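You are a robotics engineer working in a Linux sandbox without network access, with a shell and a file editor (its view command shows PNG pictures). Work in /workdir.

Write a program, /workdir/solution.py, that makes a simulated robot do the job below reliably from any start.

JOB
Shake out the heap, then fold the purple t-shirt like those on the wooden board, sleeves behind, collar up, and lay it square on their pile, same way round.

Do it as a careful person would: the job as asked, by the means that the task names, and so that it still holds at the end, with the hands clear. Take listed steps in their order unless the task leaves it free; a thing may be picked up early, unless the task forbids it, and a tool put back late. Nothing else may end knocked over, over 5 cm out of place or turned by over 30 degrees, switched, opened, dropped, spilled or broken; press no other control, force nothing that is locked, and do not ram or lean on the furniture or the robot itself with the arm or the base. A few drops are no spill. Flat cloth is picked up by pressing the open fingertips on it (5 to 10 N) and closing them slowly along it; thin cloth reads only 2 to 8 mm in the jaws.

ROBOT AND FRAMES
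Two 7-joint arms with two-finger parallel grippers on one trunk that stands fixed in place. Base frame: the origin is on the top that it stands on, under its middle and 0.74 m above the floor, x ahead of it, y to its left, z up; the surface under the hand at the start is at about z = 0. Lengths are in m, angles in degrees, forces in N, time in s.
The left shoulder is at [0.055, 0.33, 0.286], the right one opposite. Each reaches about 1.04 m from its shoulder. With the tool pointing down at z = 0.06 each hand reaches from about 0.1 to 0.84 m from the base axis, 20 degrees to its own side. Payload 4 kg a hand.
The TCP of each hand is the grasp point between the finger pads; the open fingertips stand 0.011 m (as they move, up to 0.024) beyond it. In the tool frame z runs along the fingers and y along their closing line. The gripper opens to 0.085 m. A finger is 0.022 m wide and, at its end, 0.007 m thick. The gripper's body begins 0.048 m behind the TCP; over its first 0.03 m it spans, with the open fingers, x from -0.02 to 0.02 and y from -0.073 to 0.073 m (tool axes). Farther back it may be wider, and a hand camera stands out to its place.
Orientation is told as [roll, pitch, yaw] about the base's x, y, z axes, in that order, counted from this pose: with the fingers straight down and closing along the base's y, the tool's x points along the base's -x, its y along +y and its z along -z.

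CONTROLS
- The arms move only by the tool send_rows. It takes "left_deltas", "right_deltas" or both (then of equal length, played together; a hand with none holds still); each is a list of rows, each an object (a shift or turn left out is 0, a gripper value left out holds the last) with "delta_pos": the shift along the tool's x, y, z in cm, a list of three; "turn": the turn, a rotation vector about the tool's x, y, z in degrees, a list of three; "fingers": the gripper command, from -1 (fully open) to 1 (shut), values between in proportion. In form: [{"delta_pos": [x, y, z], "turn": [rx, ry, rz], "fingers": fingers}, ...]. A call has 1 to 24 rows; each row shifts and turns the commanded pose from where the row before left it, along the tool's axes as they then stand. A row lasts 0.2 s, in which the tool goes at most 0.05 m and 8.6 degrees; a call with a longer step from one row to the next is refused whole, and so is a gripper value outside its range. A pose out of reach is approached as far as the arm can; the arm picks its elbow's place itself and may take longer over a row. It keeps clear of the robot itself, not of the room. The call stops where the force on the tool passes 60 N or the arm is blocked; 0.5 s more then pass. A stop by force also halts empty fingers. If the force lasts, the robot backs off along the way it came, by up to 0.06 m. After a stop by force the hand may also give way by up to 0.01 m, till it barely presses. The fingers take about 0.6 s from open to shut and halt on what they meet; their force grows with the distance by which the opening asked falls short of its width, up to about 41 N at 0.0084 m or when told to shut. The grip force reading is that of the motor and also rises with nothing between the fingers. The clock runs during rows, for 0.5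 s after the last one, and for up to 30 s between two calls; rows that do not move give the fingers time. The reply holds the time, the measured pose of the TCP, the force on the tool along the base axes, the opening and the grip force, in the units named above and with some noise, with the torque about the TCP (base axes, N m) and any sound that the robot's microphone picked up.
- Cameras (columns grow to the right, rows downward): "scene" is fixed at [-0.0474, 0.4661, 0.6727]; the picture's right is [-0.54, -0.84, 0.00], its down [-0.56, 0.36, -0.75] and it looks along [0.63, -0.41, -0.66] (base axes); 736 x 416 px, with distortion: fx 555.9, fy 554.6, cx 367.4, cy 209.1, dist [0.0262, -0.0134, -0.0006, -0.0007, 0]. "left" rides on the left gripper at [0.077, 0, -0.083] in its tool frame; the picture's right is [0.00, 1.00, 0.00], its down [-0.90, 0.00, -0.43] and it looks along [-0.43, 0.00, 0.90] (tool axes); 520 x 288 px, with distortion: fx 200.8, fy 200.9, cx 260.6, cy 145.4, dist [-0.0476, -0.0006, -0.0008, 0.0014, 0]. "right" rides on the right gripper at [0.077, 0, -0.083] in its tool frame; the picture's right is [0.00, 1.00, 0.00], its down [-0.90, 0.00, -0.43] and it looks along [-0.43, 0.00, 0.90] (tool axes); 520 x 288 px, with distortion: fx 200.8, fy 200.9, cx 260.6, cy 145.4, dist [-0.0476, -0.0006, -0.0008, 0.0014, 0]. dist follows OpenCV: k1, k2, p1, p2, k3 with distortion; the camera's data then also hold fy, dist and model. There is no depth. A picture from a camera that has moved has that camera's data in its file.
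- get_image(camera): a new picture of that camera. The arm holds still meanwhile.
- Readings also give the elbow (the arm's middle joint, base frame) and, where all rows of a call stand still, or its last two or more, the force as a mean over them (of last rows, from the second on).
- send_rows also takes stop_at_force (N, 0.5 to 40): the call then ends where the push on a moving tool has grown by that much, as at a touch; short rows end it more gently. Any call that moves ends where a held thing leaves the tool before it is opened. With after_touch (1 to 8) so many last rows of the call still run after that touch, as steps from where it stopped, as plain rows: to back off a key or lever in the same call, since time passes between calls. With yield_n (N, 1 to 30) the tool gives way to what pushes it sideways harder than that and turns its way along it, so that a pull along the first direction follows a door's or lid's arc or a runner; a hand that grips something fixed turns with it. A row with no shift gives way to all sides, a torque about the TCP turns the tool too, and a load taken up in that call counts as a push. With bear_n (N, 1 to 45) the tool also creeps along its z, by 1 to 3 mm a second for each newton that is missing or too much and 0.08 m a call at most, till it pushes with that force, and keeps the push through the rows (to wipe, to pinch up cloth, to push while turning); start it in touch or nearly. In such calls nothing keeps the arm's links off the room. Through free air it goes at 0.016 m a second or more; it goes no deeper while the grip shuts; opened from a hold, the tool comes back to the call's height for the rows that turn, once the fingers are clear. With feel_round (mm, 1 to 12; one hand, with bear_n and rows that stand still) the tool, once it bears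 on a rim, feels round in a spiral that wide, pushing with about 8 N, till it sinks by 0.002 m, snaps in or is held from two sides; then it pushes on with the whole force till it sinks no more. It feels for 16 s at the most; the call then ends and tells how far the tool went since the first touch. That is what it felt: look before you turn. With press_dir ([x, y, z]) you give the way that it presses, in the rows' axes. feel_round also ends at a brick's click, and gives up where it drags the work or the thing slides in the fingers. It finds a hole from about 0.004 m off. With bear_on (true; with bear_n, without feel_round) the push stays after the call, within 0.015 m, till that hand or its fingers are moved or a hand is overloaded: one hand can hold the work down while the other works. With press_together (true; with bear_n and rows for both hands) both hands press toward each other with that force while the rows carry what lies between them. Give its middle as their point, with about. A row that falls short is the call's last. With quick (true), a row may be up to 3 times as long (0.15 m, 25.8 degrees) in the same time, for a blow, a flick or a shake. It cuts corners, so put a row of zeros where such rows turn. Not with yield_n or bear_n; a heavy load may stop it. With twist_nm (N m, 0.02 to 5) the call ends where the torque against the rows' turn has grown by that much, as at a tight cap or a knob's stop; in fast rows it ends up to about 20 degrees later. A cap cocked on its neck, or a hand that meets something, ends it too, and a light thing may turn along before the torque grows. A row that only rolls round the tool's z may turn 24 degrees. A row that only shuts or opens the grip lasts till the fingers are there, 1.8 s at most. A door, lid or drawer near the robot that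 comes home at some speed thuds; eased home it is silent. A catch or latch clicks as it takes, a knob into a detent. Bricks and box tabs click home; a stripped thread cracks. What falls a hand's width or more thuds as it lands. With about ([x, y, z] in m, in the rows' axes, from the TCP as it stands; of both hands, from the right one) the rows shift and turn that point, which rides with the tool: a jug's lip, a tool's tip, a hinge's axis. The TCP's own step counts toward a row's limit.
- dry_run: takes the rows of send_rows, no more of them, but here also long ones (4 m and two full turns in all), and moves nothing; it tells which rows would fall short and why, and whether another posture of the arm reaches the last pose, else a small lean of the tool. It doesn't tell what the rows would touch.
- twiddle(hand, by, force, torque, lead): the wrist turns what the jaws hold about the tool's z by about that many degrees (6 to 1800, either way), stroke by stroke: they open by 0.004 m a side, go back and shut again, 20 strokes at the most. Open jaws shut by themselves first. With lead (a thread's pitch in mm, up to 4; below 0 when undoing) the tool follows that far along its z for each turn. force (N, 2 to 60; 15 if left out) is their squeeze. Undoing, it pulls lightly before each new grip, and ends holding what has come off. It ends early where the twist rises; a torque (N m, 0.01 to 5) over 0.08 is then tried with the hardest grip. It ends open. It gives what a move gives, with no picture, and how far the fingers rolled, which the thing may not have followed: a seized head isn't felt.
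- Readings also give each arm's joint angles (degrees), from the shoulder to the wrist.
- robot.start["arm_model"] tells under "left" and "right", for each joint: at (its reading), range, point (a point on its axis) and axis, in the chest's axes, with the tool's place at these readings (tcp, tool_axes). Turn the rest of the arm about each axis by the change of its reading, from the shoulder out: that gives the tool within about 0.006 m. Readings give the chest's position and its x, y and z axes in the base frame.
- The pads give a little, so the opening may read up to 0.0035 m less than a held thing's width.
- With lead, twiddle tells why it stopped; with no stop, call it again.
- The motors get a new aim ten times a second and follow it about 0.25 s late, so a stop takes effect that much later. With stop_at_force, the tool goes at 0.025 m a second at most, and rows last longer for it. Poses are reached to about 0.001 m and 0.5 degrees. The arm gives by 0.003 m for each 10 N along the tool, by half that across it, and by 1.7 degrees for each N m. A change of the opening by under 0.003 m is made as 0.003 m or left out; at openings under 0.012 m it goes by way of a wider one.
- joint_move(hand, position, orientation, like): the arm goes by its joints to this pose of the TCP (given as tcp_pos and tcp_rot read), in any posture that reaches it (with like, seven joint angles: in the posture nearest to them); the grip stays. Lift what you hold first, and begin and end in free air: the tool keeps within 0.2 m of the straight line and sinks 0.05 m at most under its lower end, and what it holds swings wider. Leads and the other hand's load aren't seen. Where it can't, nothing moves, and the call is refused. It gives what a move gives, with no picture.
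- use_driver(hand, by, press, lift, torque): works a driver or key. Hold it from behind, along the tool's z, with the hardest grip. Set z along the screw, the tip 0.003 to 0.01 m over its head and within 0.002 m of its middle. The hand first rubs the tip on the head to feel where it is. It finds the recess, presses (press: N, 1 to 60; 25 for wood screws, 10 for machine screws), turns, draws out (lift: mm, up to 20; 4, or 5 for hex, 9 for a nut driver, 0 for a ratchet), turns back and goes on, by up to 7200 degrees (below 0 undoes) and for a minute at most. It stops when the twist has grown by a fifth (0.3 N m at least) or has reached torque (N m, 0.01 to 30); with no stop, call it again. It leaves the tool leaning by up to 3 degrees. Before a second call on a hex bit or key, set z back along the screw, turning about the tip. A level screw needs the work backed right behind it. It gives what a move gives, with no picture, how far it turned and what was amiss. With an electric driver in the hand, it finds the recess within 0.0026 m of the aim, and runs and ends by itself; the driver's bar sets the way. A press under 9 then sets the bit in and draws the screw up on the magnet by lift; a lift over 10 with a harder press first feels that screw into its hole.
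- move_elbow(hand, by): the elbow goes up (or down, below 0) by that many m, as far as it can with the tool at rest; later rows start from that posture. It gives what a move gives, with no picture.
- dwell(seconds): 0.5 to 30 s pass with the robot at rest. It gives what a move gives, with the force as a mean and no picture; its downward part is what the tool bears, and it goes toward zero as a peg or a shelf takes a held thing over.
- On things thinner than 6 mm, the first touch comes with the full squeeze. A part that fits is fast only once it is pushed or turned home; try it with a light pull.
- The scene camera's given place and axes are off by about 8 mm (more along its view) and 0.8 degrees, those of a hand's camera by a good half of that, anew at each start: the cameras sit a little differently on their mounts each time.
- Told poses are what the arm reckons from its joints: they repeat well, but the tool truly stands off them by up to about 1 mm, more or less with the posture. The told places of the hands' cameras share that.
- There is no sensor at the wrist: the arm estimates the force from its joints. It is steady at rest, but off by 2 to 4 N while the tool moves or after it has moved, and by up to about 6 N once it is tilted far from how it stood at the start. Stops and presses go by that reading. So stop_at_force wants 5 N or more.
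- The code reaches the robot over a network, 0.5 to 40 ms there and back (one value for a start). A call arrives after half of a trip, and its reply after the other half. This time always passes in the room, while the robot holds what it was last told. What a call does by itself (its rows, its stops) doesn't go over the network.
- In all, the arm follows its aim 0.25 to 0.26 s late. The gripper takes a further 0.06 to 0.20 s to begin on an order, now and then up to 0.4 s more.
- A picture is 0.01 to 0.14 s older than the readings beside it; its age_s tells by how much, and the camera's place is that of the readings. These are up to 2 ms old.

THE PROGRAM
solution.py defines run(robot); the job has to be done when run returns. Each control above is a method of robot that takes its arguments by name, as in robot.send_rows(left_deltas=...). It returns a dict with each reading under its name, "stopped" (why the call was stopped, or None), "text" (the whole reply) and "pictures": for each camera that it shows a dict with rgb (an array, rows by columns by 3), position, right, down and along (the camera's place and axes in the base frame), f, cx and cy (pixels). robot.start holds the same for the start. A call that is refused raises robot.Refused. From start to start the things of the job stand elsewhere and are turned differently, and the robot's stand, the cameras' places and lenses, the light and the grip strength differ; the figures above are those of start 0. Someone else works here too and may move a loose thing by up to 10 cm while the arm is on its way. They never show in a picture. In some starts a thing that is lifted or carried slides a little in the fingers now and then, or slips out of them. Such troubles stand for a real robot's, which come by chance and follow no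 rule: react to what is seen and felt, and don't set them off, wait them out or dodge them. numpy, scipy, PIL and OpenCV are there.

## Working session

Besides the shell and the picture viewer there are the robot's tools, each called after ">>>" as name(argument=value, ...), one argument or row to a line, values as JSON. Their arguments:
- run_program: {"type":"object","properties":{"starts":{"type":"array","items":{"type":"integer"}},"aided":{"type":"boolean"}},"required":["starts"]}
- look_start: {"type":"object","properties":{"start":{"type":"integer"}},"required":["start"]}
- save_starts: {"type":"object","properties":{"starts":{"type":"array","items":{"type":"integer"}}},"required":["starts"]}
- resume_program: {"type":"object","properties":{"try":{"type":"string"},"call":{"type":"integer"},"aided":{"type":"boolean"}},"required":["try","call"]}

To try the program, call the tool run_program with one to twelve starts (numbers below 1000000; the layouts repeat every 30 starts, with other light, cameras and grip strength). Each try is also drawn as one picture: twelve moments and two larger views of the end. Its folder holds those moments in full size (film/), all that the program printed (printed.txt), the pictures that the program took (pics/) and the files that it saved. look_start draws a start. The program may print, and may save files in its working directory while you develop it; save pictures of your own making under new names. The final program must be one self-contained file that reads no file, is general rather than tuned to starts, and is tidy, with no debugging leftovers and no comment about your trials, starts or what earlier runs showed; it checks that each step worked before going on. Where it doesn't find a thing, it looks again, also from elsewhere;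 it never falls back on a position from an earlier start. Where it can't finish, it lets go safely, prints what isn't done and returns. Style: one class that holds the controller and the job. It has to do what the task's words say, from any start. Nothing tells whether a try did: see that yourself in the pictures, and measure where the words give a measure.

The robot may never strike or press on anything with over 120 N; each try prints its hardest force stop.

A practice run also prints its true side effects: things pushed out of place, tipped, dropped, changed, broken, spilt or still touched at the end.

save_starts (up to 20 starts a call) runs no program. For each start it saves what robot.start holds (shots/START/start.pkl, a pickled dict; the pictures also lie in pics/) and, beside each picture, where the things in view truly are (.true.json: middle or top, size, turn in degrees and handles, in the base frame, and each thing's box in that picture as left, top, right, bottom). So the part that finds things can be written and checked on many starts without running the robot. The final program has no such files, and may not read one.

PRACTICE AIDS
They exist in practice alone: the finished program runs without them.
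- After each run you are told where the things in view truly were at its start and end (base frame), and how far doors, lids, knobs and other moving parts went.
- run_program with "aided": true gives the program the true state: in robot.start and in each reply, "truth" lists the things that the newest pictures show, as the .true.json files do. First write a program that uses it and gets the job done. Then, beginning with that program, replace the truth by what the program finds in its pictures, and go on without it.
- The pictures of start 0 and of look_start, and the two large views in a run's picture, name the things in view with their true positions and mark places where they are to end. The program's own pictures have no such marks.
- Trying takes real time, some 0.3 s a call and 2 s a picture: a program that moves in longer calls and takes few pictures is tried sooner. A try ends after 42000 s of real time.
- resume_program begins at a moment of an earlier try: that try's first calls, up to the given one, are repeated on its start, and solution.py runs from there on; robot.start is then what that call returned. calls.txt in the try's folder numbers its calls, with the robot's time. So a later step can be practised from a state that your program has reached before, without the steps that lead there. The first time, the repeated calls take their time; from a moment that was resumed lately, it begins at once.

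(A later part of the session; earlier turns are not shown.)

```bash
cd /workdir; cat src/00_head.py src/10_plan.py
```

```text
"""Shake out a t-shirt, fold it and lay it on the pile, with two arms that stand in a corner.

Places are in the table's frame: the base frame turned so that x points at the right wall and y at
the left wall. Lengths are in m, angles in degrees. A hand's pose is the place of its shut fingertips
and the rotation matrix of the tool.
"""
from collections import namedtuple

import cv2
import numpy as np
from scipy import linalg, ndimage
from scipy.spatial.transform import Rotation

HANDS = ("left", "right")
OTHER = {"left": "right", "right": "left"}
X, Y, UP = np.eye(3)
TOOL_AT_REST = np.diag([-1.0, 1.0, -1.0])
ROW_TIME, MAX_ROWS, FULL_OPENING, TIP = 0.2, 24, 0.085, 0.024
CAMERA_PLACE = np.array([0.077, 0.0, -0.083 - TIP])
CAMERA_ALONG, CAMERA_UP = np.array([-0.43, 0.0, 0.90]), np.array([0.90, 0.0, 0.43])
# Balls (place in the tool frame, radius) that cover the fingers, the gripper and its cameras.
HAND_BALLS = np.array([
    [0, 0, -0.005, 0.018], [0, 0.04, -0.055, 0.026], [0, -0.04, -0.055, 0.026],
    [0, 0, -0.105, 0.042], [0.077, 0, -0.088, 0.024], [0.06, 0.025, -0.155, 0.026],
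    [0.06, -0.025, -0.155, 0.026], [0, 0, -0.17, 0.04], [0, 0, -0.24, 0.04]])
POST_TOP, SHELF_DEPTH, SHELF_HEIGHT, PINBOARD_DEPTH = 0.90, 0.20, 0.865, 0.015
MARGIN, FREE_KNOTS, JOINT_SPEED = 0.03, 12, 55.0

# Where a hand's shut fingertips are to go and how the tool is to stand, with the tolerances of the
# place, of the closing line's azimuth (spin) and slope (tilt), and of the fingers' direction (lean).
# hang is the length of the cloth below the hand; the way to a free goal is the planner's choice.
Goal = namedtuple("Goal", "p R shift spin tilt lean hang free",
                  defaults=(0.001, 2.0, 1.0, 2.0, 0.0, False))


class Setback(Exception):
    """A step did not work; the job goes on from what is seen next."""


def unit(v):
    v = np.asarray(v, float)
    return v / np.maximum(np.linalg.norm(v, axis=-1, keepdims=True), 1e-12)


def toward(azimuth, elevation=0.0):
    a, e = np.radians([azimuth, elevation])
    return np.array([np.cos(a) * np.cos(e), np.sin(a) * np.cos(e), np.sin(e)])


def azimuth(v):
    return float(np.degrees(np.arctan2(v[1], v[0])))


def at(p, z):
    """The place over p at the height z."""
    return np.array([p[0], p[1], z], float)


def turn(vector):
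    """The rotation matrices of rotation vectors in degrees."""
    v = np.asarray(vector, float)
    return Rotation.from_rotvec(v.reshape(-1, 3), degrees=True).as_matrix().reshape(v.shape + (3,))


def turn_of(R):
    """The rotation vectors in degrees of rotation matrices."""
    w = np.stack([R[..., 2, 1] - R[..., 1, 2], R[..., 0, 2] - R[..., 2, 0],
                  R[..., 1, 0] - R[..., 0, 1]], -1) / 2
    cosine = (R[..., 0, 0] + R[..., 1, 1] + R[..., 2, 2] - 1) / 2
    return unit(w) * np.degrees(np.arctan2(np.linalg.norm(w, axis=-1), cosine))[..., None]


def frame(z, x):
    """The rotation with this z axis and its x axis as near to x as may be."""
    z = unit(z)
    x = unit(x - z * np.dot(x, z))
    return np.stack([x, np.cross(z, x), z], 1)


def down(camera_side, lean=0.0, lean_to=0.0):
    """The tool pointing down, its camera toward an azimuth, the fingers leant toward another."""
    return turn(lean * toward(lean_to - 90)) @ frame(-UP, toward(camera_side))


def looking(place, target, picture_up):
    """The pose that sets a hand's camera at a place and aims it at a target."""
    place = np.asarray(place, float)
    R = frame(target - place, picture_up) @ frame(CAMERA_ALONG, CAMERA_UP).T
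    return place - R @ CAMERA_PLACE, R


def tip_setback(opening):
    """How far the fingertips draw back along the tool as they open."""
    return 0.057 * (1 - np.sqrt(1 - ((opening / 2 - 0.0062) / 0.057) ** 2))


def below(values, limit):
    return np.maximum(limit - values, 0)


def project(picture, points):
    """The pixels of points; those that the camera cannot see land far outside the picture."""
    d = np.asarray(points, float) - picture["position"]
    depth = d @ picture["along"]
    x, y = (d @ picture[k] / np.maximum(depth, 1e-3) for k in ("right", "down"))
    k1, k2, p1, p2, k3 = picture["dist"]
    r2 = x * x + y * y
    gain = 1 + r2 * (k1 + r2 * (k2 + r2 * k3))
    u = picture["f"] * (x * gain + 2 * p1 * x * y + p2 * (r2 + 2 * x * x)) + picture["cx"]
    v = picture["fy"] * (y * gain + p1 * (r2 + 2 * y * y) + 2 * p2 * x * y) + picture["cy"]
    widest = 1.6 * (picture["cx"] ** 2 + picture["cy"] ** 2) / picture["f"] ** 2
    return np.where(((depth < 0.01) | (r2 > widest))[..., None], -1e4, np.stack([u, v], -1))


def rays(picture, pixels):
    pixels = np.asarray(pixels, float)
    K = np.array([[picture["f"], 0, picture["cx"]], [0, picture["fy"], picture["cy"]], [0, 0, 1]])
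    n = cv2.undistortPoints(pixels.reshape(-1, 1, 2), K, np.array(picture["dist"], float))
    n = n.reshape(pixels.shape)
    return unit(n[..., :1] * picture["right"] + n[..., 1:] * picture["down"] + picture["along"])


def on_level(picture, pixels, z):
    """Where the rays of pixels meet the level plane at the height z."""
    d = rays(picture, pixels)
    return picture["position"] + d * ((z - picture["position"][2]) / d[..., 2])[..., None]


def sample(picture, values, points):
    """Per-pixel values as seen at a 2D array of points; NaN outside the picture."""
    uv = project(picture, points).astype(np.float32)
    return cv2.remap(values.astype(np.float32), uv[..., 0], uv[..., 1], cv2.INTER_LINEAR,
                     borderValue=(np.nan,) * 4)


def purple(picture):
    r, g, b = cv2.split(cv2.GaussianBlur(picture["rgb"].astype(np.float32), (0, 0), 0.8) + 4)
    return (b > 1.13 * g) & (b > 0.93 * r) & (r > 0.98 * g) & (b > 22)


class ShirtFolder:
    """The controller of both arms and the job."""

    def __init__(self, robot):
        self.robot = robot
        self.reading = robot.start
        self.random = np.random.default_rng(0)
        self.to_table, self.walls = self.find_corner()
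        self.arms = {hand: self.arm_model(hand) for hand in HANDS}
        self.aim = {hand: self.pose(hand) for hand in HANDS}
        self.floor = 0.17
        self.route = None

    # ---------------------------------------------------------------- kinematics

    def arm_model(self, hand):
        start = self.robot.start
        model = start["arm_model"][hand]
        axes = np.array(start["chest axes"]) @ self.to_table.T
        origin = self.to_table @ start["chest position"]
        axis = unit(model["axis"] @ axes)
        tool = np.array(model["tool_axes"]) @ axes
        return dict(at=np.array(model["at"]), range=np.array(model["range"]), axis=axis,
                    cross=np.array([np.cross(np.eye(3), a) for a in axis]),
                    point=model["point"] @ axes + origin, tool=frame(tool[2], tool[0]),
                    tip=model["tcp"] @ axes + origin + TIP * tool[2])

    def forward(self, hand, q):
        """For n postures: the fingertips, the tool's axes, the joints' points and the Jacobian."""
        arm, n = self.arms[hand], len(q)
        angle = np.radians(q - arm["at"])[:, :, None, None]
        K = arm["cross"]
        turns = np.eye(3) + np.sin(angle) * K + (1 - np.cos(angle)) * (K @ K)
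        R, shift = np.tile(np.eye(3), (n, 1, 1)), np.zeros((n, 3))
        points, axes = np.empty((2, n, 7, 3))
        for i in range(7):
            points[:, i], axes[:, i] = R @ arm["point"][i] + shift, R @ arm["axis"][i]
            R = R @ turns[:, i]
            shift = points[:, i] - R @ arm["point"][i]
        tip = R @ arm["tip"] + shift
        return tip, R @ arm["tool"], points, np.dstack([np.cross(axes, tip[:, None] - points), axes])

    def follow(self, hand, q, p, R, turning, steps):
        """Postures near q that come close to poses; turning weighs the rotation against the place."""
        limits = self.arms[hand]["range"]
        weight = np.repeat([1.0, turning], 3)
        for _ in range(steps):
            tip, tool, _, J = self.forward(hand, q)
            error = np.hstack([p - tip, np.radians(turn_of(R @ tool.transpose(0, 2, 1)))]) * weight
            J = J * weight
            gram = J.transpose(0, 2, 1) @ J + 2e-4 * np.eye(6)
            dq = np.degrees(J @ np.linalg.solve(gram, error[..., None]))[..., 0]
            q = q + dq * np.minimum(1, 30 / (np.abs(dq).max(1, keepdims=True) + 1e-9))
            q = np.clip(q, limits[:, 0] + 3, limits[:, 1] - 3)
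        return q

    @staticmethod
    def ball_gaps(a, b):
        """The gap from each ball (place, radius) of a to the nearest one of b, in n scenes."""
        square = ((a[..., :3] ** 2).sum(-1)[:, :, None] + (b[..., :3] ** 2).sum(-1)[:, None]
                  - 2 * a[..., :3] @ b[..., :3].transpose(0, 2, 1))
        return (np.sqrt(np.abs(square)) - b[:, None, :, 3]).min(2) - a[..., 3]

    @staticmethod
    def post_gaps(balls):
        x, y, z, r = np.moveaxis(balls, 2, 0)
        radial = np.hypot(x, y)
        return np.minimum(np.hypot(radial, below(POST_TOP, z)) - 0.025,
                          np.hypot(below(0.09, radial), below(0.11, z))) - r

    def arm_terms(self, hand, q, track):
        """For n postures and their goals: weighted faults, the flaw (over 1: unfit), the balls that
        cover the arm, and the joint motion that only swings the elbow."""
        tip, tool, points, J = self.forward(hand, q)
        shoulder, elbow, wrist = points[:, 1], points[:, 3], points[:, 5]
        centres = [shoulder * [1, 1, k] for k in (0.2, 0.45, 0.72)]
        centres += [shoulder + (elbow - shoulder) * k for k in (0, 0.2, 0.4, 0.6, 0.8)]
        centres += [elbow + J[:, 3, 3:] * k for k in (-0.02, 0.02)]
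        centres += [elbow + (wrist - elbow) * k for k in (0.25, 0.5, 0.75, 1)]
        gripper = tip[:, None] + (HAND_BALLS[:, :3] - TIP * UP) @ tool.transpose(0, 2, 1)
        radii = np.r_[[0.05] * 3, 0.06, [0.05] * 6, [0.045] * 4, HAND_BALLS[:, 3]]
        balls = np.dstack([np.hstack([np.stack(centres, 1), gripper]), np.tile(radii, (len(q), 1))])
        x, y, z, r = np.moveaxis(balls[:, 4:], 2, 0)
        shelf = np.hypot(below(x, self.walls[0] - SHELF_DEPTH), below(z, SHELF_HEIGHT))
        pinboard = PINBOARD_DEPTH * np.clip(z / 0.1 - 1, 0, 1)
        gaps = np.hstack([np.minimum(shelf, self.walls[0] - x - pinboard) - r, self.walls[1] - y - r,
                          self.post_gaps(balls[:, 4:]), np.delete(z - r, 10, 1) + 0.015,
                          self.ball_gaps(balls[:, 13:], balls[:, :7]) - 0.01])
        limits = self.arms[hand]["range"]
        ends = np.minimum(q - limits[:, 0], limits[:, 1] - q)
        swing = np.stack([(-1) ** i * np.linalg.det(np.delete(J, i, 1)) for i in range(7)], 1)
        sines, cosines = np.sin(np.radians(q)), np.cos(np.radians(q))
        faults = np.hstack([
            (tip - track["p"]) * track["p_weight"],
            ((tool - track["R"])[:, :, 1:] * track["R_weight"]).reshape(-1, 6),
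            below(gaps, MARGIN) / 0.006, below(ends, 16) / 3, below(ends, 70) / 90,
            below(q[:, 5:6], 15) / 50,
            below(z - r, track["floor"] - 0.04) / 0.01,
            below(-tool[:, 2, 2:], 0.0) * (track["hang"] > 0) / 0.04,
            below(np.hypot(sines[:, [1, 5, 1]], np.c_[cosines[:, [2, 4]], sines[:, 5]]), 0.55) / 0.06,
            below(q[:, 3:4], 30) / 4])
        flaw = np.maximum(np.abs(faults[:, :9]).max(1) / 3.5,
                          below(np.minimum(gaps.min(1), ends.min(1) / 500), MARGIN) / (MARGIN - 0.006))
        return faults, flaw, balls, unit(swing)

    def pair_terms(self, left, right, tracks):
        """Weighted faults of the arms' balls against each other and the cloth, and the flaw."""
        gaps = self.ball_gaps(left[:, 4:], right[:, 4:])
        columns = np.hstack([self.ball_gaps(left[:, 8:], right[:, :4]),
                             self.ball_gaps(right[:, 8:], left[:, :4])])
        gaps = np.hstack([gaps, columns])
        hangs = [track["hang"] for track in tracks]
        a = np.where(hangs[0] > 0, left[:, 14, :3], right[:, 14, :3])
        b = np.where(hangs[1] > 0, right[:, 14, :3], a)
        hang = np.maximum(*hangs)
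        cloth = np.stack([a + (b - a) * across - UP * (0.1 + below(0.1, hang) * depth)
                          for across in (0, 0.25, 0.5, 0.75, 1) for depth in (0.1, 0.4, 0.7, 1)], 1)
        cloth = np.dstack([cloth[..., :2], np.maximum(cloth[..., 2], 0), cloth[..., 0] * 0 + 0.04])
        brush = np.minimum(self.ball_gaps(cloth, np.hstack([left[:, :14], right[:, :14]])),
                           self.post_gaps(cloth))
        stretch = (np.linalg.norm(left[:, 14, :3] - right[:, 14, :3], axis=1, keepdims=True)
                   - np.linalg.norm(tracks[0]["p"] - tracks[1]["p"], axis=1, keepdims=True))
        faults = np.hstack([below(gaps, MARGIN + 0.01) / 0.006, below(brush, 0.02) * (hang > 0) / 0.03,
                            np.maximum(stretch / 0.003, -stretch / 0.02) * (np.minimum(*hangs) > 0)])
        return faults, below(gaps.min(1), MARGIN) / (MARGIN - 0.006)

    # ---------------------------------------------------------------- planning

    def tracks(self, stages):
        """Each hand's goals spread over knots, and the number of knots in each stage.

        A hand without a goal in a stage goes where it must to make room for the other.
        """
        lasts = {hand: Goal(*self.aim[hand], None) for hand in HANDS}
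        knots, counts = {hand: [] for hand in HANDS}, []
        for stage in stages:
            count = max(FREE_KNOTS if goal.free else int(np.linalg.norm(goal.p - lasts[h].p) / 0.045) + 1
                        for h, goal in stage.items())
            counts.append(count)
            for hand in HANDS:
                last, goal = lasts[hand], stage.get(hand)
                if goal is None:
                    goal = last._replace(shift=1e3, spin=1e6, tilt=1e6, lean=1e6, hang=0.0, free=True)
                before = goal if last.shift is None or goal.free else last
                ends = [np.r_[np.ones(3) * g.shift, np.radians([g.spin, g.spin, g.tilt] + [g.lean] * 3)]
                        for g in (before, goal)]
                rotation = Rotation.from_matrix(goal.R @ last.R.T).as_rotvec(degrees=True)
                for share in np.arange(1, count + 1) / count:
                    between = goal.free and (share < 1 or hand not in stage)
                    weight = (not between) / (ends[0] + (ends[1] - ends[0]) * share)
                    height = self.aim[hand][0][2] + 0.04 * len(knots[hand])
                    knots[hand].append(dict(
                        p=last.p + (goal.p - last.p) * share, R=turn(rotation * share) @ last.R,
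                        p_weight=weight[:3], R_weight=weight[3:].reshape(2, 3).T, hang=[goal.hang],
                        floor=[min(self.floor, height) * between], free=[goal.free],
                        slack=[min(goal.spin, goal.lean, goal.tilt), goal.spin, goal.lean]))
                lasts[hand] = goal
        return [{key: np.array([knot[key] for knot in knots[hand]]) for key in knots[hand][0]}
                for hand in HANDS], counts

    def guesses(self, hand, track, counts, may_flip, n=48):
        """n rough joint paths along a track, and for each whether the tool is rolled half a turn."""
        rnd, q = self.random, np.tile(self.joints(hand), (n, 1))
        flip = np.where(may_flip & (rnd.random(n) < 0.5), -1, 1)
        roll = np.stack([flip, flip, np.ones(n)], 1)[:, None]
        noise = rnd.normal(0, 1, (n, 3)) * rnd.random((n, 1))
        path = []
        for end, count in zip(np.cumsum(counts), counts):
            tilt, spin, lean = np.minimum(track["slack"][end - 1], 50)
            offset = turn(noise * [(tilt + lean) / 2, (tilt + lean) / 2, spin])
            if not track["p_weight"][end - 1].any():
                path += [q] * count
            elif track["free"][end - 1, 0]:
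                seeds = q + rnd.normal(0, 1, (n, 7)) * rnd.uniform(0, 70, (n, 1))
                goal = self.follow(hand, seeds, track["p"][end - 1],
                                   offset @ track["R"][end - 1] * roll, 0.3, 16)
                bow = rnd.normal(0, 1, (n, 7)) * rnd.uniform(0, 20, (n, 1))
                path += [q + (goal - q) * s + bow * np.sin(np.pi * s)
                         for s in np.arange(1, count + 1) / count]
            else:
                for k in range(end - count, end):
                    q = self.follow(hand, q, track["p"][k], offset @ track["R"][k] * roll,
                                    0.3 / (1 + tilt / 8), 2)
                    path.append(q)
            q = path[-1]
        return np.stack(path, 1), roll

    def path_terms(self, Q, tracks):
        """For n paths (n, knots, 14): the faults and flaws at each knot, and the elbows' swings."""
        n, count = Q.shape[:2]
        tracks = [{k: np.concatenate([v] * n) for k, v in track.items()} for track in tracks]
        q = Q.reshape(-1, 2, 7)
        faults, flaws, balls, swings = zip(*[self.arm_terms(hand, q[:, i], tracks[i])
                                             for i, hand in enumerate(HANDS)])
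        pair, flaw = self.pair_terms(*balls, tracks)
        return (np.hstack([*faults, pair]).reshape(n, count, -1),
                np.max([*flaws, flaw], 0).reshape(n, count), np.stack(swings, 1).reshape(n, count, 2, 7))

    def refine(self, Q, tracks, slip=12.0):
        """Bend a path till it meets its goals, keeps clear, and needs no swing of the elbows.

        Rows only steer the tool, and the arm follows them with the least joint motion; so only a
        path without such swings is the one that the arm takes. Gives the path, its cost and flaw.
        """
        count, now = len(Q), np.hstack([self.joints(hand) for hand in HANDS])
        steps = np.eye(count) - np.eye(count, k=-1)
        smooth = steps.T @ steps / 14 ** 2 + np.diff(steps, axis=0).T @ np.diff(steps, axis=0) / 12 ** 2
        smooth = np.kron(smooth, np.diag(np.tile([1, 1, 1, 1, 0.8, 0.8, 0.5], 2)))
        nudges = np.vstack([np.zeros(14), 0.02 * np.eye(14)])[:, None]
        knot, arm = np.arange(count)[:, None], np.arange(2)

        def measure(Q, faults, swings, slip):
            step = (steps @ (Q - now)).reshape(count, 2, 7)
            mean = (swings + np.vstack([swings[:1], swings[:-1]])) / 2
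            drift, offset = (mean * step).sum(2), (Q - now).ravel()
            cost = (faults ** 2).sum() + (drift ** 2).sum() / slip ** 2 + offset @ smooth @ offset
            return cost, step, mean, drift

        for _ in range(40):
            slip = max(0.2, slip * 0.7)
            faults, _, swings = self.path_terms(Q + nudges, tracks)
            cost, step, mean, drift = measure(Q, faults[0], swings[0], slip)
            J = (faults[1:] - faults[0]).transpose(1, 0, 2) / 0.02
            bend = (swings[1:] - swings[0]) / 0.02
            D = np.zeros((count, 2, count, 2, 7))
            for lag, sign in ((1, -1), (0, 1)):
                there = np.maximum(knot[:, 0] - lag, 0)
                part = np.einsum("ajkai,kai->kaj", bend.reshape(2, 7, count, 2, 7)[:, :, there], step)
                D[knot, arm, there[:, None], arm] += part / 2 + sign * mean * (knot >= lag)[..., None]
            D = D.reshape(2 * count, -1) / slip
            H = smooth + D.T @ D + linalg.block_diag(*(J @ J.transpose(0, 2, 1)))
            g = (smooth @ (Q - now).ravel() + D.T @ drift.ravel() / slip
                 + (J @ faults[0][..., None]).ravel())
            bands = np.array([np.pad(np.diagonal(H, -k), (0, k)) for k in range(min(42, len(H)))])
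            trials = []
            for damping in (0.002, 0.02, 0.2, 2, 20):
                damped = np.vstack([bands[0] + damping, bands[1:]])
                trials.append(Q - linalg.solveh_banded(damped, g, lower=True).reshape(Q.shape))
            faults, flaws, swings = self.path_terms(np.array(trials), tracks)
            results = [measure(t, f, s, slip) for t, f, s in zip(trials, faults, swings)]
            best = int(np.argmin([result[0] for result in results]))
            Q, gain = trials[best], 1 - results[best][0] / cost
            if slip == 0.2 and gain < 0.012:
                break
        return Q, results[best][0], self.rehearse(Q, tracks)

    def rehearse(self, Q, tracks):
        """The worst flaw on the paths that the arms take if their tools follow Q."""
        taken = []
        for hand, path in zip(HANDS, np.hsplit(Q, 2)):
            q = self.joints(hand)[None]
            path = np.vstack([q, path])
            poses = self.forward(hand, np.linspace(path[:-1], path[1:], 4, axis=1)[:, 1:].reshape(-1, 7))
            taken.append([q := self.follow(hand, q, p, R, 0.3, 2) for p, R in zip(*poses[:2])][2::3])
        faults, flaws, _ = self.path_terms(np.dstack(taken).transpose(1, 0, 2), tracks)
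        self.flaws = flaws[0], faults[0]
        return max(flaws.max(), np.abs(np.hstack(np.squeeze(taken, 2)) - Q).max() / 12)

    def plan(self, stages, flips=(), attempts=6):
        """Set the route: a joint path of both arms through stages (goals for one hand or both).

        The hands among flips may stand rolled by half a turn against their goals.
        """
        tracks, counts = self.tracks(stages)
        choices = []
        for hand, track in zip(HANDS, tracks):
            Q, roll = self.guesses(hand, track, counts, hand in flips)
            many = {k: np.concatenate([v] * len(Q)) for k, v in track.items()}
            many["R"] = (track["R"] * roll[:, None]).reshape(-1, 3, 3)
            faults, _, balls, _ = self.arm_terms(hand, Q.reshape(-1, 7), many)
            faults, balls = faults.reshape(len(Q), -1), balls.reshape(len(Q), len(Q[0]), -1, 4)
            moves = np.diff(Q, axis=1, prepend=np.tile(self.joints(hand), (len(Q), 1, 1)))
            cost = 4 * np.log1p(faults ** 2 / 4).sum(1) + (moves ** 2).sum((1, 2)) / 14 ** 2
            choices.append([(cost[i], Q[i], {**track, "R": track["R"] * roll[i]}, balls[i])
                            for i in np.argsort(cost)[:attempts]])
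        pairs = [(a, b) for a in choices[0] for b in choices[1]]
        costs = [a[0] + b[0] + 4 * np.log1p(self.pair_terms(a[3], b[3], tracks)[0] ** 2 / 4).sum()
                 for a, b in pairs]
        costs, results = np.reshape(costs, (attempts, attempts)), []
        while len(results) < attempts:
            i, j = np.unravel_index(costs.argmin(), costs.shape)
            a, b = choices[0][i], choices[1][j]
            Q, cost, flaw = self.refine(np.hstack([a[1], b[1]]), [a[2], b[2]])
            results.append((max(flaw, 0.6), cost, Q, [a[2], b[2]], self.flaws))
            costs[i] *= 2
            costs[:, j] *= 2
            flaw, cost, Q, tracks, self.flaws = min(results, key=lambda result: result[:2])
            if flaw < 0.6 + 0.08 * len(results):
                break
        self.verdict = flaw, cost, len(results)
        if flaw > 1:
            raise Setback("there is no room for a move")
        self.route = Q, tracks, counts
```

```bash
cd /workdir; cat src/20_move.py src/30_see.py; cat dev/b.sh dev/dbg.py dev/x.py dev/e7.py
```

```text
    # ---------------------------------------------------------------- motion

    def joints(self, hand):
        return np.array(self.reading[hand + "_joint angles"], float)

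    def pose(self, hand):
        R = Rotation.from_euler("xyz", self.reading[hand + "_tcp_rot"], degrees=True).as_matrix()
        R = self.to_table @ R @ TOOL_AT_REST
        return self.to_table @ self.reading[hand + "_tcp_pos"] + TIP * R[:, 2], R

    def send(self, rows, openings=None, **options):
        """Send one pose a row for each hand, with openings (one, or one a row). True if all ran."""
        for first in range(0, len(next(iter(rows.values()))), MAX_ROWS):
            deltas = {}
            for hand, poses in rows.items():
                deltas[hand + "_deltas"] = chunk = []
                for i, (p, R) in list(enumerate(poses))[first:first + MAX_ROWS]:
                    p0, R0 = self.aim[hand]
                    shift = p - p0 - TIP * (R - R0)[:, 2]
                    chunk.append({"delta_pos": (100 * R0.T @ shift).tolist(),
                                  "turn": turn_of(R0.T @ R).tolist()})
                    if openings and hand in openings:
                        opening = np.broadcast_to(openings[hand], len(poses))[i]
                        chunk[-1]["fingers"] = float(np.clip(1 - 2 * opening / FULL_OPENING, -1, 1))
                    self.aim[hand] = p, R
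            self.reading = self.robot.send_rows(**deltas, **options)
            cut = bool(self.reading["stopped"]) or "out of reach" in self.reading["text"]
            if cut or "bear_n" in options:
                self.aim.update({hand: self.pose(hand) for hand in rows})
            if cut:
                return False
        return True

    def move(self, poses, speed=0.22, spin=40.0, ease=0.0, least=0.0, openings=None):
        """Take hands through poses in step; ease is the time to get up to speed, least each leg's."""
        knots = {h: [self.aim[h]] + list(path) for h, path in poses.items()}
        legs = {h: [(b[0] - a[0], turn_of(b[1] @ a[1].T)) for a, b in zip(path, path[1:])]
                for h, path in knots.items()}
        lasts = np.max([[max(np.linalg.norm(d) / speed, np.linalg.norm(w) / spin, 1e-4)
                         for d, w in path] for path in legs.values()], 0)
        lasts = np.maximum(lasts, least)
        times = np.r_[0, np.cumsum(lasts)]
        pace = np.convolve(np.ones(int(np.ceil(times[-1] / ROW_TIME))),
                           np.ones(1 + int(round(ease / ROW_TIME))))
        rows = {h: [] for h in poses}
        for time in np.cumsum(pace) / pace.sum() * times[-1]:
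            k = min(np.searchsorted(times, time) - 1, len(lasts) - 1)
            share = (time - times[k]) / lasts[k]
            for h in poses:
                (p, R), (d, w) = knots[h][k], legs[h][k]
                rows[h].append((p + d * share, turn(w * share) @ R))
        if not self.send(rows, openings, **({"quick": True} if speed > 0.225 or spin > 42 else {})):
            raise Setback("a move was cut short: %s" % (self.reading["stopped"] or "out of reach"))

    def play(self, stages=None, speed=0.35, spin=80.0, ease=0.2, openings=None):
        """Run the next stages of the route (or all), mending it where the arms have strayed."""
        Q, tracks, counts = self.route
        left = sum(counts[:stages])
        while left:
            now = np.hstack([self.joints(hand) for hand in HANDS])
            if self.rehearse(Q, tracks) > 0.9:
                Q, _, flaw = self.refine(Q, tracks, 3.0)
                if flaw > 1.1:
                    raise Setback("the arms have strayed from their way")
            knots = np.vstack([now, Q[:left]])
            dense = np.vstack([now, np.linspace(knots[:-1], knots[1:], 3, axis=1)[:, 1:].reshape(-1, 14)])
            poses = {hand: self.forward(hand, q)[:2] for hand, q in zip(HANDS, np.hsplit(dense, 2))}
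            lasts = [np.abs(np.diff(dense, axis=0)).max(1) / JOINT_SPEED]
            for P, R in poses.values():
                lasts += [np.linalg.norm(np.diff(P, axis=0), axis=1) / speed,
                          np.linalg.norm(turn_of(R[1:] @ R[:-1].transpose(0, 2, 1)), axis=1) / spin]
            lasts = np.max(lasts, 0)
            calls = np.ceil(lasts.sum() / (MAX_ROWS * ROW_TIME - ease - 0.7))
            count = np.abs(lasts.cumsum()[1::2] - lasts.sum() / calls).argmin() + 1
            self.move({hand: list(zip(P, R))[1:2 * count + 1] for hand, (P, R) in poses.items()},
                      speed, spin, ease, lasts[:2 * count], openings)
            self.last_knot = Q[count - 1]
            Q, left = Q[count:], left - count
            tracks = [{key: values[count:] for key, values in track.items()} for track in tracks]
        self.route = Q, tracks, counts[stages:]

    def go(self, *stages, flips=(), **options):
        self.plan(stages, flips)
        self.play(**options)

    def keep(self, hand, hang, shift=0.02):
        """The goal of a hand that holds cloth about where it is."""
        return Goal(*self.aim[hand], shift, 30, 30, 30, hang)

    def pinch(self, hands, opening, height=0.0):
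        """Press the open fingertips down to a height, and shut them slowly along it."""
        widths = opening * np.array([1, 1, 1, 0.75, 0.5, 0.25, 0, 0, 0])
        poses = {}
        for hand in hands:
            p, R = self.aim[hand]
            R = frame(np.cross(R[:, 0], at(R[:, 1], 0)), np.cross(at(R[:, 1], 0), R[:, 2]))
            poses[hand] = [(at(p, height) + R[:, 2] * tip_setback(w), R @ turn(0.7 * (i % 2) * UP))
                           for i, w in enumerate(np.r_[opening, widths[:-1]])]
        self.send(poses, {hand: widths for hand in hands})

    def let_go(self, hands, opening=0.03):
        self.send({hand: [(self.aim[hand][0] + 2e-4 * (i % 2) * UP, self.aim[hand][1]) for i in range(3)]
                   for hand in hands}, {hand: opening for hand in hands})

    def shake(self, hands, stroke, times=3):
        shares = [0.5, 1, 0, -1] + [0, 1, 0, -1] * (times - 1) + [-0.4, 0]
        self.send({hand: [(self.aim[hand][0] + stroke * share, self.aim[hand][1]) for share in shares]
                   for hand in hands}, quick=True)

    # ---------------------------------------------------------------- vision

    def in_table_frame(self, picture):
        turned = {k: self.to_table @ picture[k] for k in ("position", "right", "down", "along")}
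        return {**picture, **turned}

    def picture(self, camera):
        return self.in_table_frame(self.robot.get_image(camera=camera)["pictures"][camera])

    def find_corner(self):
        """The table's frame and the walls, from where the wood's colour ends in two lines."""
        pictures = [self.robot.start["pictures"][hand] for hand in HANDS]
        warmth = []
        for picture in pictures:
            rgb = cv2.GaussianBlur(picture["rgb"].astype(np.float32), (0, 0), 1) + 2
            hidden = ndimage.binary_dilation(purple(picture) | (rgb.max(2) < 55), iterations=4)
            warmth.append(np.where(hidden, np.nan, np.log(rgb[..., 0] / rgb[..., 2])))
        across, along = np.arange(0.25, 0.9, 0.002), np.arange(-0.35, 0.9, 0.006)
        found = []
        for angle in np.arange(33.0, 58.0):
            axes, edges = turn(angle * UP), []
            for normal, side in (axes[:2], axes[1::-1]):
                points = across[:, None, None] * normal + along[:, None] * side
                maps = [sample(p, w, points) for p, w in zip(pictures, warmth)]
                drop = sum(np.clip(np.nan_to_num(m[:-6] - m[6:]), -0.15, 0.15).sum(1) for m in maps)
                edges.append((drop.max(), across[3 + drop.argmax()]))
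            found.append((edges[0][0] + edges[1][0], angle, edges[0][1], edges[1][1]))
        _, angle, *walls = max(found)
        return turn(angle * UP), np.array(walls)

#!/bin/bash
# b.sh            -> final solution ; b.sh dev/eN.py -> dev build
cd /workdir
if [ $# -eq 0 ]; then cat src/*.py > solution.py; else cat src/[0-8]*.py dev/dbg.py "$@" > solution.py; fi
python3 -c "import ast;ast.parse(open('solution.py').read())"


# ---- dev harness
FAKE=bool(__import__('os').environ.get('FAKE'))
import time as _time, json as _json, pickle as _pickle
np.set_printoptions(precision=3,suppress=True,linewidth=200)
_ARM={'arm_model': {'left': {'at': [-94.68, -24.51, -62.26, 112.91, -21.89, 79.83, -141.24], 'range': [[-175.0, 175.0], [-126.0, 126.0], [-175.0, 175.0], [2.0, 145.0], [-175.0, 175.0], [-117.0, 117.0], [-175.0, 175.0]], 'point': [[0.06, 0.33, -0.1283], [0.0546, 0.3296, 0.0], [0.0554, 0.2421, 0.1915], [0.0659, 0.1502, 0.3806], [0.2293, 0.2738, 0.3415], [0.3107, 0.339, 0.3228], [0.3108, 0.3389, 0.1553]], 'axis': [[0.0, 0.0, -1.0], [-0.9967, -0.0816, 0.0], [0.0338, -0.4134, 0.9099], [-0.5297, 0.7646, 0.3671], [0.7675, 0.6163, -0.1763], [-0.6261, 0.7798, 0.0002], [0.0001, 0.0003, -1.0]], 'slides': [False, False, False, False, False, False, False], 'tcp': [0.3108, 0.3389, 0.0133], 'tool_axes': [[-1.0, -0.0001, -0.0001], [-0.0001, 1.0, 0.0003], [0.0001, 0.0003, -1.0]]}, 'right': {'at': [51.75, 26.92, 0.88, 74.52, -0.41, 78.53, 129.1], 'range': [[-175.0, 175.0], [-126.0, 126.0], [-175.0, 175.0], [2.0, 145.0], [-175.0, 175.0], [-117.0, 117.0], [-175.0, 175.0]], 'point': [[0.06, -0.33, -0.1283], [0.0642, -0.3333, 0.0], [0.1282, -0.2625, 0.1876], [0.1822, -0.1837, 0.3752], [0.3061, -0.0211, 0.3338], [0.3715, 0.0595, 0.3127], [0.3714, 0.0597, 0.1453]], 'axis': [[0.0, 0.0, 1.0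], [-0.7853, 0.6191, 0.0], [-0.2803, -0.3556, -0.8916], [-0.7768, 0.6297, -0.0069], [-0.6183, -0.7605, 0.1984], [-0.7759, 0.6308, 0.0001], [-0.0002, -0.0004, 1.0]], 'slides': [False, False, False, False, False, False, False], 'tcp': [0.3714, 0.0598, 0.0032], 'tool_axes': [[-1.0, 0.0003, -0.0002], [0.0003, 1.0, 0.0004], [0.0002, 0.0004, -1.0]]}}, 'chest axes': [[1.0, -0.0002, 0.0], [0.0002, 1.0, 0.0], [0.0, 0.0, 1.0]], 'chest position': [0.0, -0.0, 0.286]}
class Rob:
    def __init__(s,r,n0=0):
        s.r=r; s.Refused=r.Refused; s.start=dict(r.start); s.n=n0; s.t0=_time.time(); s.job=None; s.truth=r.start.get('truth'); s.quiet=False
        if 'arm_model' not in s.start or s.start['time_s']>0: s.start.update(_ARM)
    def __getattr__(s,name):
        def f(**kw):
            L=getattr(s.r,name)(**kw); s.n+=1; j=s.job; T=j.to_table if j else np.eye(3)
            if name=='get_image':
                s.truth=L.get('truth') or s.truth; msg=''
                for t in L.get('truth') or []:
                    if 'own_corners' in t: msg=f"own {(np.array(t['own_corners'])@T.T).round(3).tolist()} neck {(T@t['neck']).round(3)} open {t['lies_open']}"
                print(f"#{s.n} pic {kw['camera']}",msg); return L
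            hs=[h for h in HANDS if h+'_deltas' in kw or kw.get('hand')==h]
            ex=' '.join(l for l in L['text'].split('\n') if 'reach' in l or 'sound' in l or 'heard' in l)
            if not s.quiet or ex or L['stopped']: print(f"#{s.n} t{L['time_s']} rt{_time.time()-s.t0:.0f} {name[:4]}",*[f"{h[0]}{T@L[h+'_tcp_pos']} q{np.round(L[h+'_joint angles']).astype(int).tolist()} Fz{L[h+'_wrist_force'][2]} w{L[h+'_grip_width']}" for h in hs],L['stopped'] or '',ex)
            return L
        return f
class Dev(ShirtFolder):
    def __init__(s,robot,walls=None,n0=0):
        s.fixed=walls; r=Rob(robot,n0); super().__init__(r); r.job=s
    def find_corner(s):
        if s.fixed is not None: return turn(45*UP),np.array(s.fixed)
        T,w=super().find_corner(); print('walls',w,azimuth(T[:,0])); return T,w
    def plan(s,*a,**k):
        t=_time.process_time(); s.verdict=(9,0,0)
        try: return super().plan(*a,**k)
        finally: print('  plan flaw %.2f cost %.0f tries %d'%s.verdict,f'in {_time.process_time()-t:.1f}s')
    def sim(s,h,q,poses):
        q=q[None]
        for p,R in poses:
            for _ in range(2):
                tip,tool,_,J=s.forward(h,q); e=np.hstack([p-tip,np.radians(turn_of(R@tool.transpose(0,2,1)))])
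                q=q+np.degrees(np.linalg.pinv(J[0].T)@e[0])
        return q[0]
    def send(s,rows,*a,**k):
        pred={}
        for h,r in rows.items():
            kn=[s.aim[h]]+list(r); pred[h]=s.sim(h,s.joints(h),[(a_[0]+(b[0]-a_[0])*t,turn(turn_of(b[1]@a_[1].T)*t)@a_[1]) for a_,b in zip(kn,kn[1:]) for t in (.25,.5,.75,1)])
        ok=super().send(rows,*a,**k)
        for h in rows:
            d=s.joints(h)-pred[h]
            if np.abs(d).max()>3: print('  ctrl off',h,d.round())
        return ok
    def refine(s,Q,t,slip=12.):
        r=super().refine(Q,t,slip)
        if slip<12: print('  mended %.2f'%r[2])
        return r
    def play(s,*a,**k):
        super().play(*a,**k)
        d=np.hstack([s.joints(h) for h in HANDS])-s.last_knot
        if np.abs(d).max()>4: print('  posture off',d.round())
    def true(s):
        t=[t for t in s.robot.truth if 'own_corners' in t][0]
        return np.array(t['own_corners'])@s.to_table.T,s.to_table@t['neck'],s.to_table@t['centre']
V=lambda *a:np.array(a,float)

import sys as _sys, traceback as _tb, os as _os
def run(robot):
    if not _os.environ.get('FAKE'): _sys.stdout=open('log.txt','w',buffering=1)
    try: exp(robot)
    except Exception as e:
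        print(''.join(_tb.format_exception(e)[-4:])); _sys.__stdout__.write('ERR %r\n'%e)
_LAY={0.311:0,0.3567:1,0.2557:2,0.2924:3,0.2492:4,0.3289:5,0.4042:6,0.307:7,0.2041:8,0.2354:9,0.2643:10,0.2322:11,0.3621:12,0.2457:13,0.2537:14,0.2822:15,0.2154:16,0.2437:17,0.3123:18,0.2339:19}
def layout(robot): return _LAY[min(_LAY,key=lambda k:abs(k-robot.start['left_tcp_pos'][0]))]
_PILES={0:(-.323,-.239,-115),1:(-.23,-.138,-120),2:(-.381,-.341,-141),5:(-.264,-.25,-141),6:(-.229,-.127,-124),7:(-.307,-.239,-128),8:(-.381,-.271,-125),9:(-.398,-.305,-144),10:(-.334,-.318,-122),17:(-.392,-.324,-134),3:(-.42,-.35,-147)}
def pile_of(L):
    x,y,a=_PILES[L]; return turn(45*UP)@V(x,y,.047),a+135.
def why(c):
    fl,fa=c.flaws; k=fl.argmax(); n=(fa.shape[1]-70)//2
    names=['p']*3+['R']*6+['rwall']*19+['lwall']*19+['post']*19+['table']*18+['self']*10+['lim']*7+['mid']*7+['q6']+['floor']*19+['up']+['sing']*3+['q4']
    names=['L'+x for x in names]+['R'+x for x in names]+['arms']*19+['col']*30+['brush']*20+['span']
    o=np.argsort(-np.abs(fa[k]))[:4]; return f'knot {k}/{len(fl)} '+' '.join(f'{names[i]}{i-names.index(names[i])}:{fa[k,i]:.1f}' for i in o)
def H(p,az,sh=.02,hang=.6,t=60,lean=0,to=0): return Goal(V(*p),down(az,lean,to),sh,t,t,t,hang)
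def B(x,y,z=0): return turn(45*UP)@V(x,y,z)
def grab(c,pts,keep={},then=(),w=.05,z=.001,spin=10):
    st=[{**keep,**{h:Goal(at(p,.09),down(a+90),.003,spin,2,20,0,True) for h,(p,a) in pts.items()}},
        {**keep,**{h:Goal(at(p,.018),down(a+90),.001,spin,1,20) for h,(p,a) in pts.items()}}]
    c.plan(st+list(then),tuple(pts))
    c.play(2,openings={h:w for h in pts})
    c.pinch(list(pts),w,z)
def cam(p,t,a,sh=.04,spin=25): return Goal(*looking(V(*p),V(*t),toward(a) if np.ndim(a)==0 else a),sh,spin,12,8,0,True)
def view(c,cams,keep={}):
    c.go({**keep,**{h:cam(*v) for h,v in cams.items()}},openings={h:.085 for h in cams})
    return [c.picture(h) for h in cams]
def truth(c,fake):
    return (np.array([at(p,0) for p in fake]),V(0,0,0),V(0,0,0)) if FAKE else c.true()
def pair(mid,az,span,z,sh=.02,hang=.6,t=60,lean=0,to=0):
    return {h:H(at(mid,z)+toward(az)*s*span/2,az+90*s,sh,hang,t) for h,s in zip(HANDS,(1,-1))}
def overview(c):
    return view(c,{'left':((.08,.28,.55),(.1,.25,0),-10),'right':((.27,.03,.55),(.25,.07,0),80)})
def to_diag(c,then):
    own,neck,mid=c.true()
    s=own[2]; d=unit(at(s-mid,0)); g=s-d*.015; a=azimuth(d)
    top=V(.3,.1,.8)
    grab(c,{'left':(g,a+90)},w=.06,z=.002,then=[{'left':H((.2,.2,.4),a,.05,.4)},{'left':H((.2,.17,.9),a,.015,.8,90,80,0)},{'left':H((.34,.02,.78),a,.015,.8,90,80,0)},{'left':H((.17,.16,.62),a,.015,.6,90,60,0)},{'left':H((-.02,.3,.55),a,.01,.55,90,50,0)}])
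    c.floor=.1
    c.play(2,speed=.3); c.shake(['left'],V(.0,.03,.03),2); c.play(speed=.22,ease=.4)
    k={'left':c.keep('left',.55)}
    view(c,{'right':((.3,.08,.4),(.2,.15,0),140)},k)
    own,neck,mid=truth(c,[(.24,.12)]*4); d=unit(at(c.aim['left'][0]-own[0],0)); a=azimuth(d)
    grab(c,{'right':(own[0]+d*.012,a+90)},k,z=.002,then=then,spin=20)
def exp(robot):
    c=Dev(robot); L=layout(robot); y0=(c.walls[1]-c.walls[0])/2**.5*.5
    if sum(c.walls)>1.05: y0=0
    def LR(l,r,sh=.012,hl=None): return {'left':H(B(l[0],l[1]+y0,l[2]),135,sh,l[2],70),'right':H(B(r[0],r[1]+y0,r[2]),-45,sh,r[2],70)}
    var={0:45,1:30,5:0,2:45,8:30,10:45,7:30,12:0,3:0,9:45}[L]
    up=LR((.27,.22,.5),(.27,-.15,.45),.04)
    if var==45: W=[up,LR((.3,.26,.26),(.3,-.3,.76)),LR((.35,.25,.15),(.35,-.3,.66)),LR((.24,.25,.06),(.2,-.3,.5)),LR((.22,.24,.04),(.13,-.15,.2)),LR((.22,.24,.04),(.13,-.13,.08))]
    if var==30: W=[up,LR((.27,.29,.36),(.27,-.36,.73)),LR((.32,.27,.24),(.32,-.35,.61)),LR((.2,.25,.12),(.17,-.33,.45)),LR((.2,.22,.04),(.13,-.15,.2)),LR((.2,.22,.04),(.13,-.13,.08))]
    if var==0: W=[up,LR((.2,.37,.62),(.2,-.37,.62)),LR((.17,.37,.5),(.17,-.37,.5)),LR((.33,.3,.3),(.33,-.3,.3)),LR((.42,.2,.05),(.42,-.2,.08))]
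    try:
        to_diag(c,W); c.play(2,speed=.3); c.shake(HANDS,B(.035,0,.02),2); c.picture('scene'); c.play(speed=.2,ease=.4); c.let_go(HANDS); overview(c)
    except Setback: print(why(c)); raise
```

```bash
cd /workdir; dev/b.sh dev/x.py dev/e7.py
```

```text
(no output)
```

>>> run_program(
  starts=[0,1,5,2,8,10,12,3],
  aided=true,
)

```text
start 0: the program ran to its end; ended at 12 s after 4 calls; force stops 0; side effects: daisy tee is still touched; picture: runs/011_start0/film.png
truly, at the start (base frame, m): daisy t-shirt middle [0.36, 0.194, 0.044], its own corners (two of the hem, then the upper outer ends) [[0.3, 0.12, 0.004], [0.354, 0.215, 0.002], [0.396, 0.046, 0.012], [0.269, 0.186, 0.001]], the middle of its top edge [0.46, 0.251, 0.004], 12% lying open
truly, at the end (base frame, m): daisy t-shirt middle [0.35, 0.183, 0.053], its own corners (two of the hem, then the upper outer ends) [[0.298, 0.119, 0.004], [0.356, 0.212, 0.002], [0.368, 0.042, 0.161], [0.269, 0.186, 0.001]], the middle of its top edge [0.463, 0.247, 0.004], 12% lying open
ERR Setback('a move was cut short: out of reach')

start 1: the program ran to its end; ended at 39 s after 12 calls; force stops 0; side effects: daisy tee is still touched; picture: runs/011_start1/film.png
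truly, at the start (base frame, m): daisy t-shirt middle [0.413, 0.259, 0.044], its own corners (two of the hem, then the upper outer ends) [[0.363, 0.18, 0.004], [0.405, 0.279, 0.002], [0.467, 0.118, 0.012], [0.324, 0.241, 0.001]], the middle of its top edge [0.506, 0.328, 0.004], 12% lying open
truly, at the end (base frame, m): daisy t-shirt middle [0.259, -0.122, 0.529], its own corners (two of the hem, then the upper outer ends) [[0.311, -0.374, 0.571], [0.256, -0.261, 0.399], [0.285, 0.274, 0.376], [0.245, -0.358, 0.53]], the middle of its top edge [0.25, -0.085, 0.396], 17% lying open
ERR Setback('a move was cut short: stopped in row 17 (right hand): the arm was blocked; the commanded pose is now the measured one')

start 5: the program ran to its end; ended at 51 s after 18 calls; force stops 0; side effects: none; picture: runs/011_start5/film.png
truly, at the start (base frame, m): daisy t-shirt middle [0.408, 0.201, 0.044], its own corners (two of the hem, then the upper outer ends) [[0.338, 0.138, 0.004], [0.405, 0.223, 0.002], [0.422, 0.05, 0.012], [0.317, 0.207, 0.001]], the middle of its top edge [0.516, 0.242, 0.004], 12% lying open
truly, at the end (base frame, m): daisy t-shirt middle [0.364, -0.019, 0.021], its own corners (two of the hem, then the upper outer ends) [[0.468, -0.242, 0.002], [0.276, -0.099, 0.006], [0.444, 0.195, 0.009], [0.285, -0.215, 0.001]], the middle of its top edge [0.331, 0.145, 0.002], 24% lying open

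start 2: the program ran to its end; ended at 20 s after 5 calls; force stops 0; side effects: daisy tee is still touched; picture: runs/011_start2/film.png
truly, at the start (base frame, m): daisy t-shirt middle [0.286, 0.045, 0.044], its own corners (two of the hem, then the upper outer ends) [[0.222, -0.025, 0.004], [0.28, 0.066, 0.002], [0.313, -0.104, 0.012], [0.195, 0.043, 0.001]], the middle of its top edge [0.389, 0.096, 0.004], 12% lying open
truly, at the end (base frame, m): daisy t-shirt middle [0.28, -0.115, 0.459], its own corners (two of the hem, then the upper outer ends) [[0.287, -0.07, 0.105], [0.31, -0.166, 0.336], [0.247, -0.11, 0.839], [0.304, -0.192, 0.19]], the middle of its top edge [0.174, -0.147, 0.514], 7% lying open
ERR Setback('a move was cut short: out of reach')

start 8: the program ran to its end; ended at 16 s after 4 calls; force stops 0; side effects: daisy tee is still touched; picture: runs/011_start8/film.png
truly, at the start (base frame, m): daisy t-shirt middle [0.251, 0.144, 0.044], its own corners (two of the hem, then the upper outer ends) [[0.173, 0.09, 0.004], [0.251, 0.165, 0.002], [0.244, -0.008, 0.012], [0.162, 0.162, 0.001]], the middle of its top edge [0.363, 0.17, 0.004], 12% lying open
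truly, at the end (base frame, m): daisy t-shirt middle [0.246, 0.117, 0.099], its own corners (two of the hem, then the upper outer ends) [[0.172, 0.09, 0.002], [0.251, 0.158, 0.002], [0.368, 0.062, 0.413], [0.162, 0.162, 0.001]], the middle of its top edge [0.366, 0.071, 0.041], 13% lying open
ERR Setback('a move was cut short: stopped in row 1 (right hand): the arm was blocked (upper arm on something outside); the commanded pose is now the measured one')

start 10: the program ran to its end; ended at 53 s after 20 calls; force stops 0; side effects: none; picture: runs/011_start10/film.png
truly, at the start (base frame, m): daisy t-shirt middle [0.418, 0.151, 0.044], its own corners (two of the hem, then the upper outer ends) [[0.361, 0.076, 0.004], [0.411, 0.172, 0.002], [0.459, 0.005, 0.012], [0.328, 0.141, 0.001]], the middle of its top edge [0.516, 0.211, 0.004], 12% lying open
truly, at the end (base frame, m): daisy t-shirt middle [0.162, -0.098, 0.027], its own corners (two of the hem, then the upper outer ends) [[0.129, -0.13, 0.091], [0.177, -0.285, 0.002], [0.226, 0.256, 0.014], [0.137, -0.112, 0.071]], the middle of its top edge [0.167, -0.085, 0.012], 23% lying open

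start 12: the program ran to its end; ended at 52 s after 18 calls; force stops 0; side effects: none; picture: runs/011_start12/film.png
truly, at the start (base frame, m): daisy t-shirt middle [0.406, 0.276, 0.044], its own corners (two of the hem, then the upper outer ends) [[0.327, 0.225, 0.004], [0.407, 0.298, 0.002], [0.396, 0.125, 0.012], [0.318, 0.297, 0.001]], the middle of its top edge [0.519, 0.3, 0.004], 12% lying open
truly, at the end (base frame, m): daisy t-shirt middle [0.327, 0.019, 0.015], its own corners (two of the hem, then the upper outer ends) [[0.461, -0.166, 0.002], [0.248, -0.104, 0.006], [0.435, 0.187, 0.001], [0.21, -0.12, 0.004]], the middle of its top edge [0.262, 0.23, 0.002], 34% lying open

start 3: the program ran to its end; ended at 45 s after 18 calls; force stops 0; side effects: none; picture: runs/011_start3/film.png
truly, at the start (base frame, m): daisy t-shirt middle [0.251, 0.071, 0.044], its own corners (two of the hem, then the upper outer ends) [[0.213, -0.015, 0.004], [0.239, 0.09, 0.002], [0.325, -0.061, 0.012], [0.165, 0.04, 0.001]], the middle of its top edge [0.332, 0.153, 0.004], 12% lying open
truly, at the end (base frame, m): daisy t-shirt middle [0.317, -0.02, 0.016], its own corners (two of the hem, then the upper outer ends) [[0.436, -0.244, 0.072], [0.304, -0.112, 0.002], [0.447, 0.168, 0.012], [0.162, -0.16, 0.001]], the middle of its top edge [0.248, 0.193, 0.002], 35% lying open
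```

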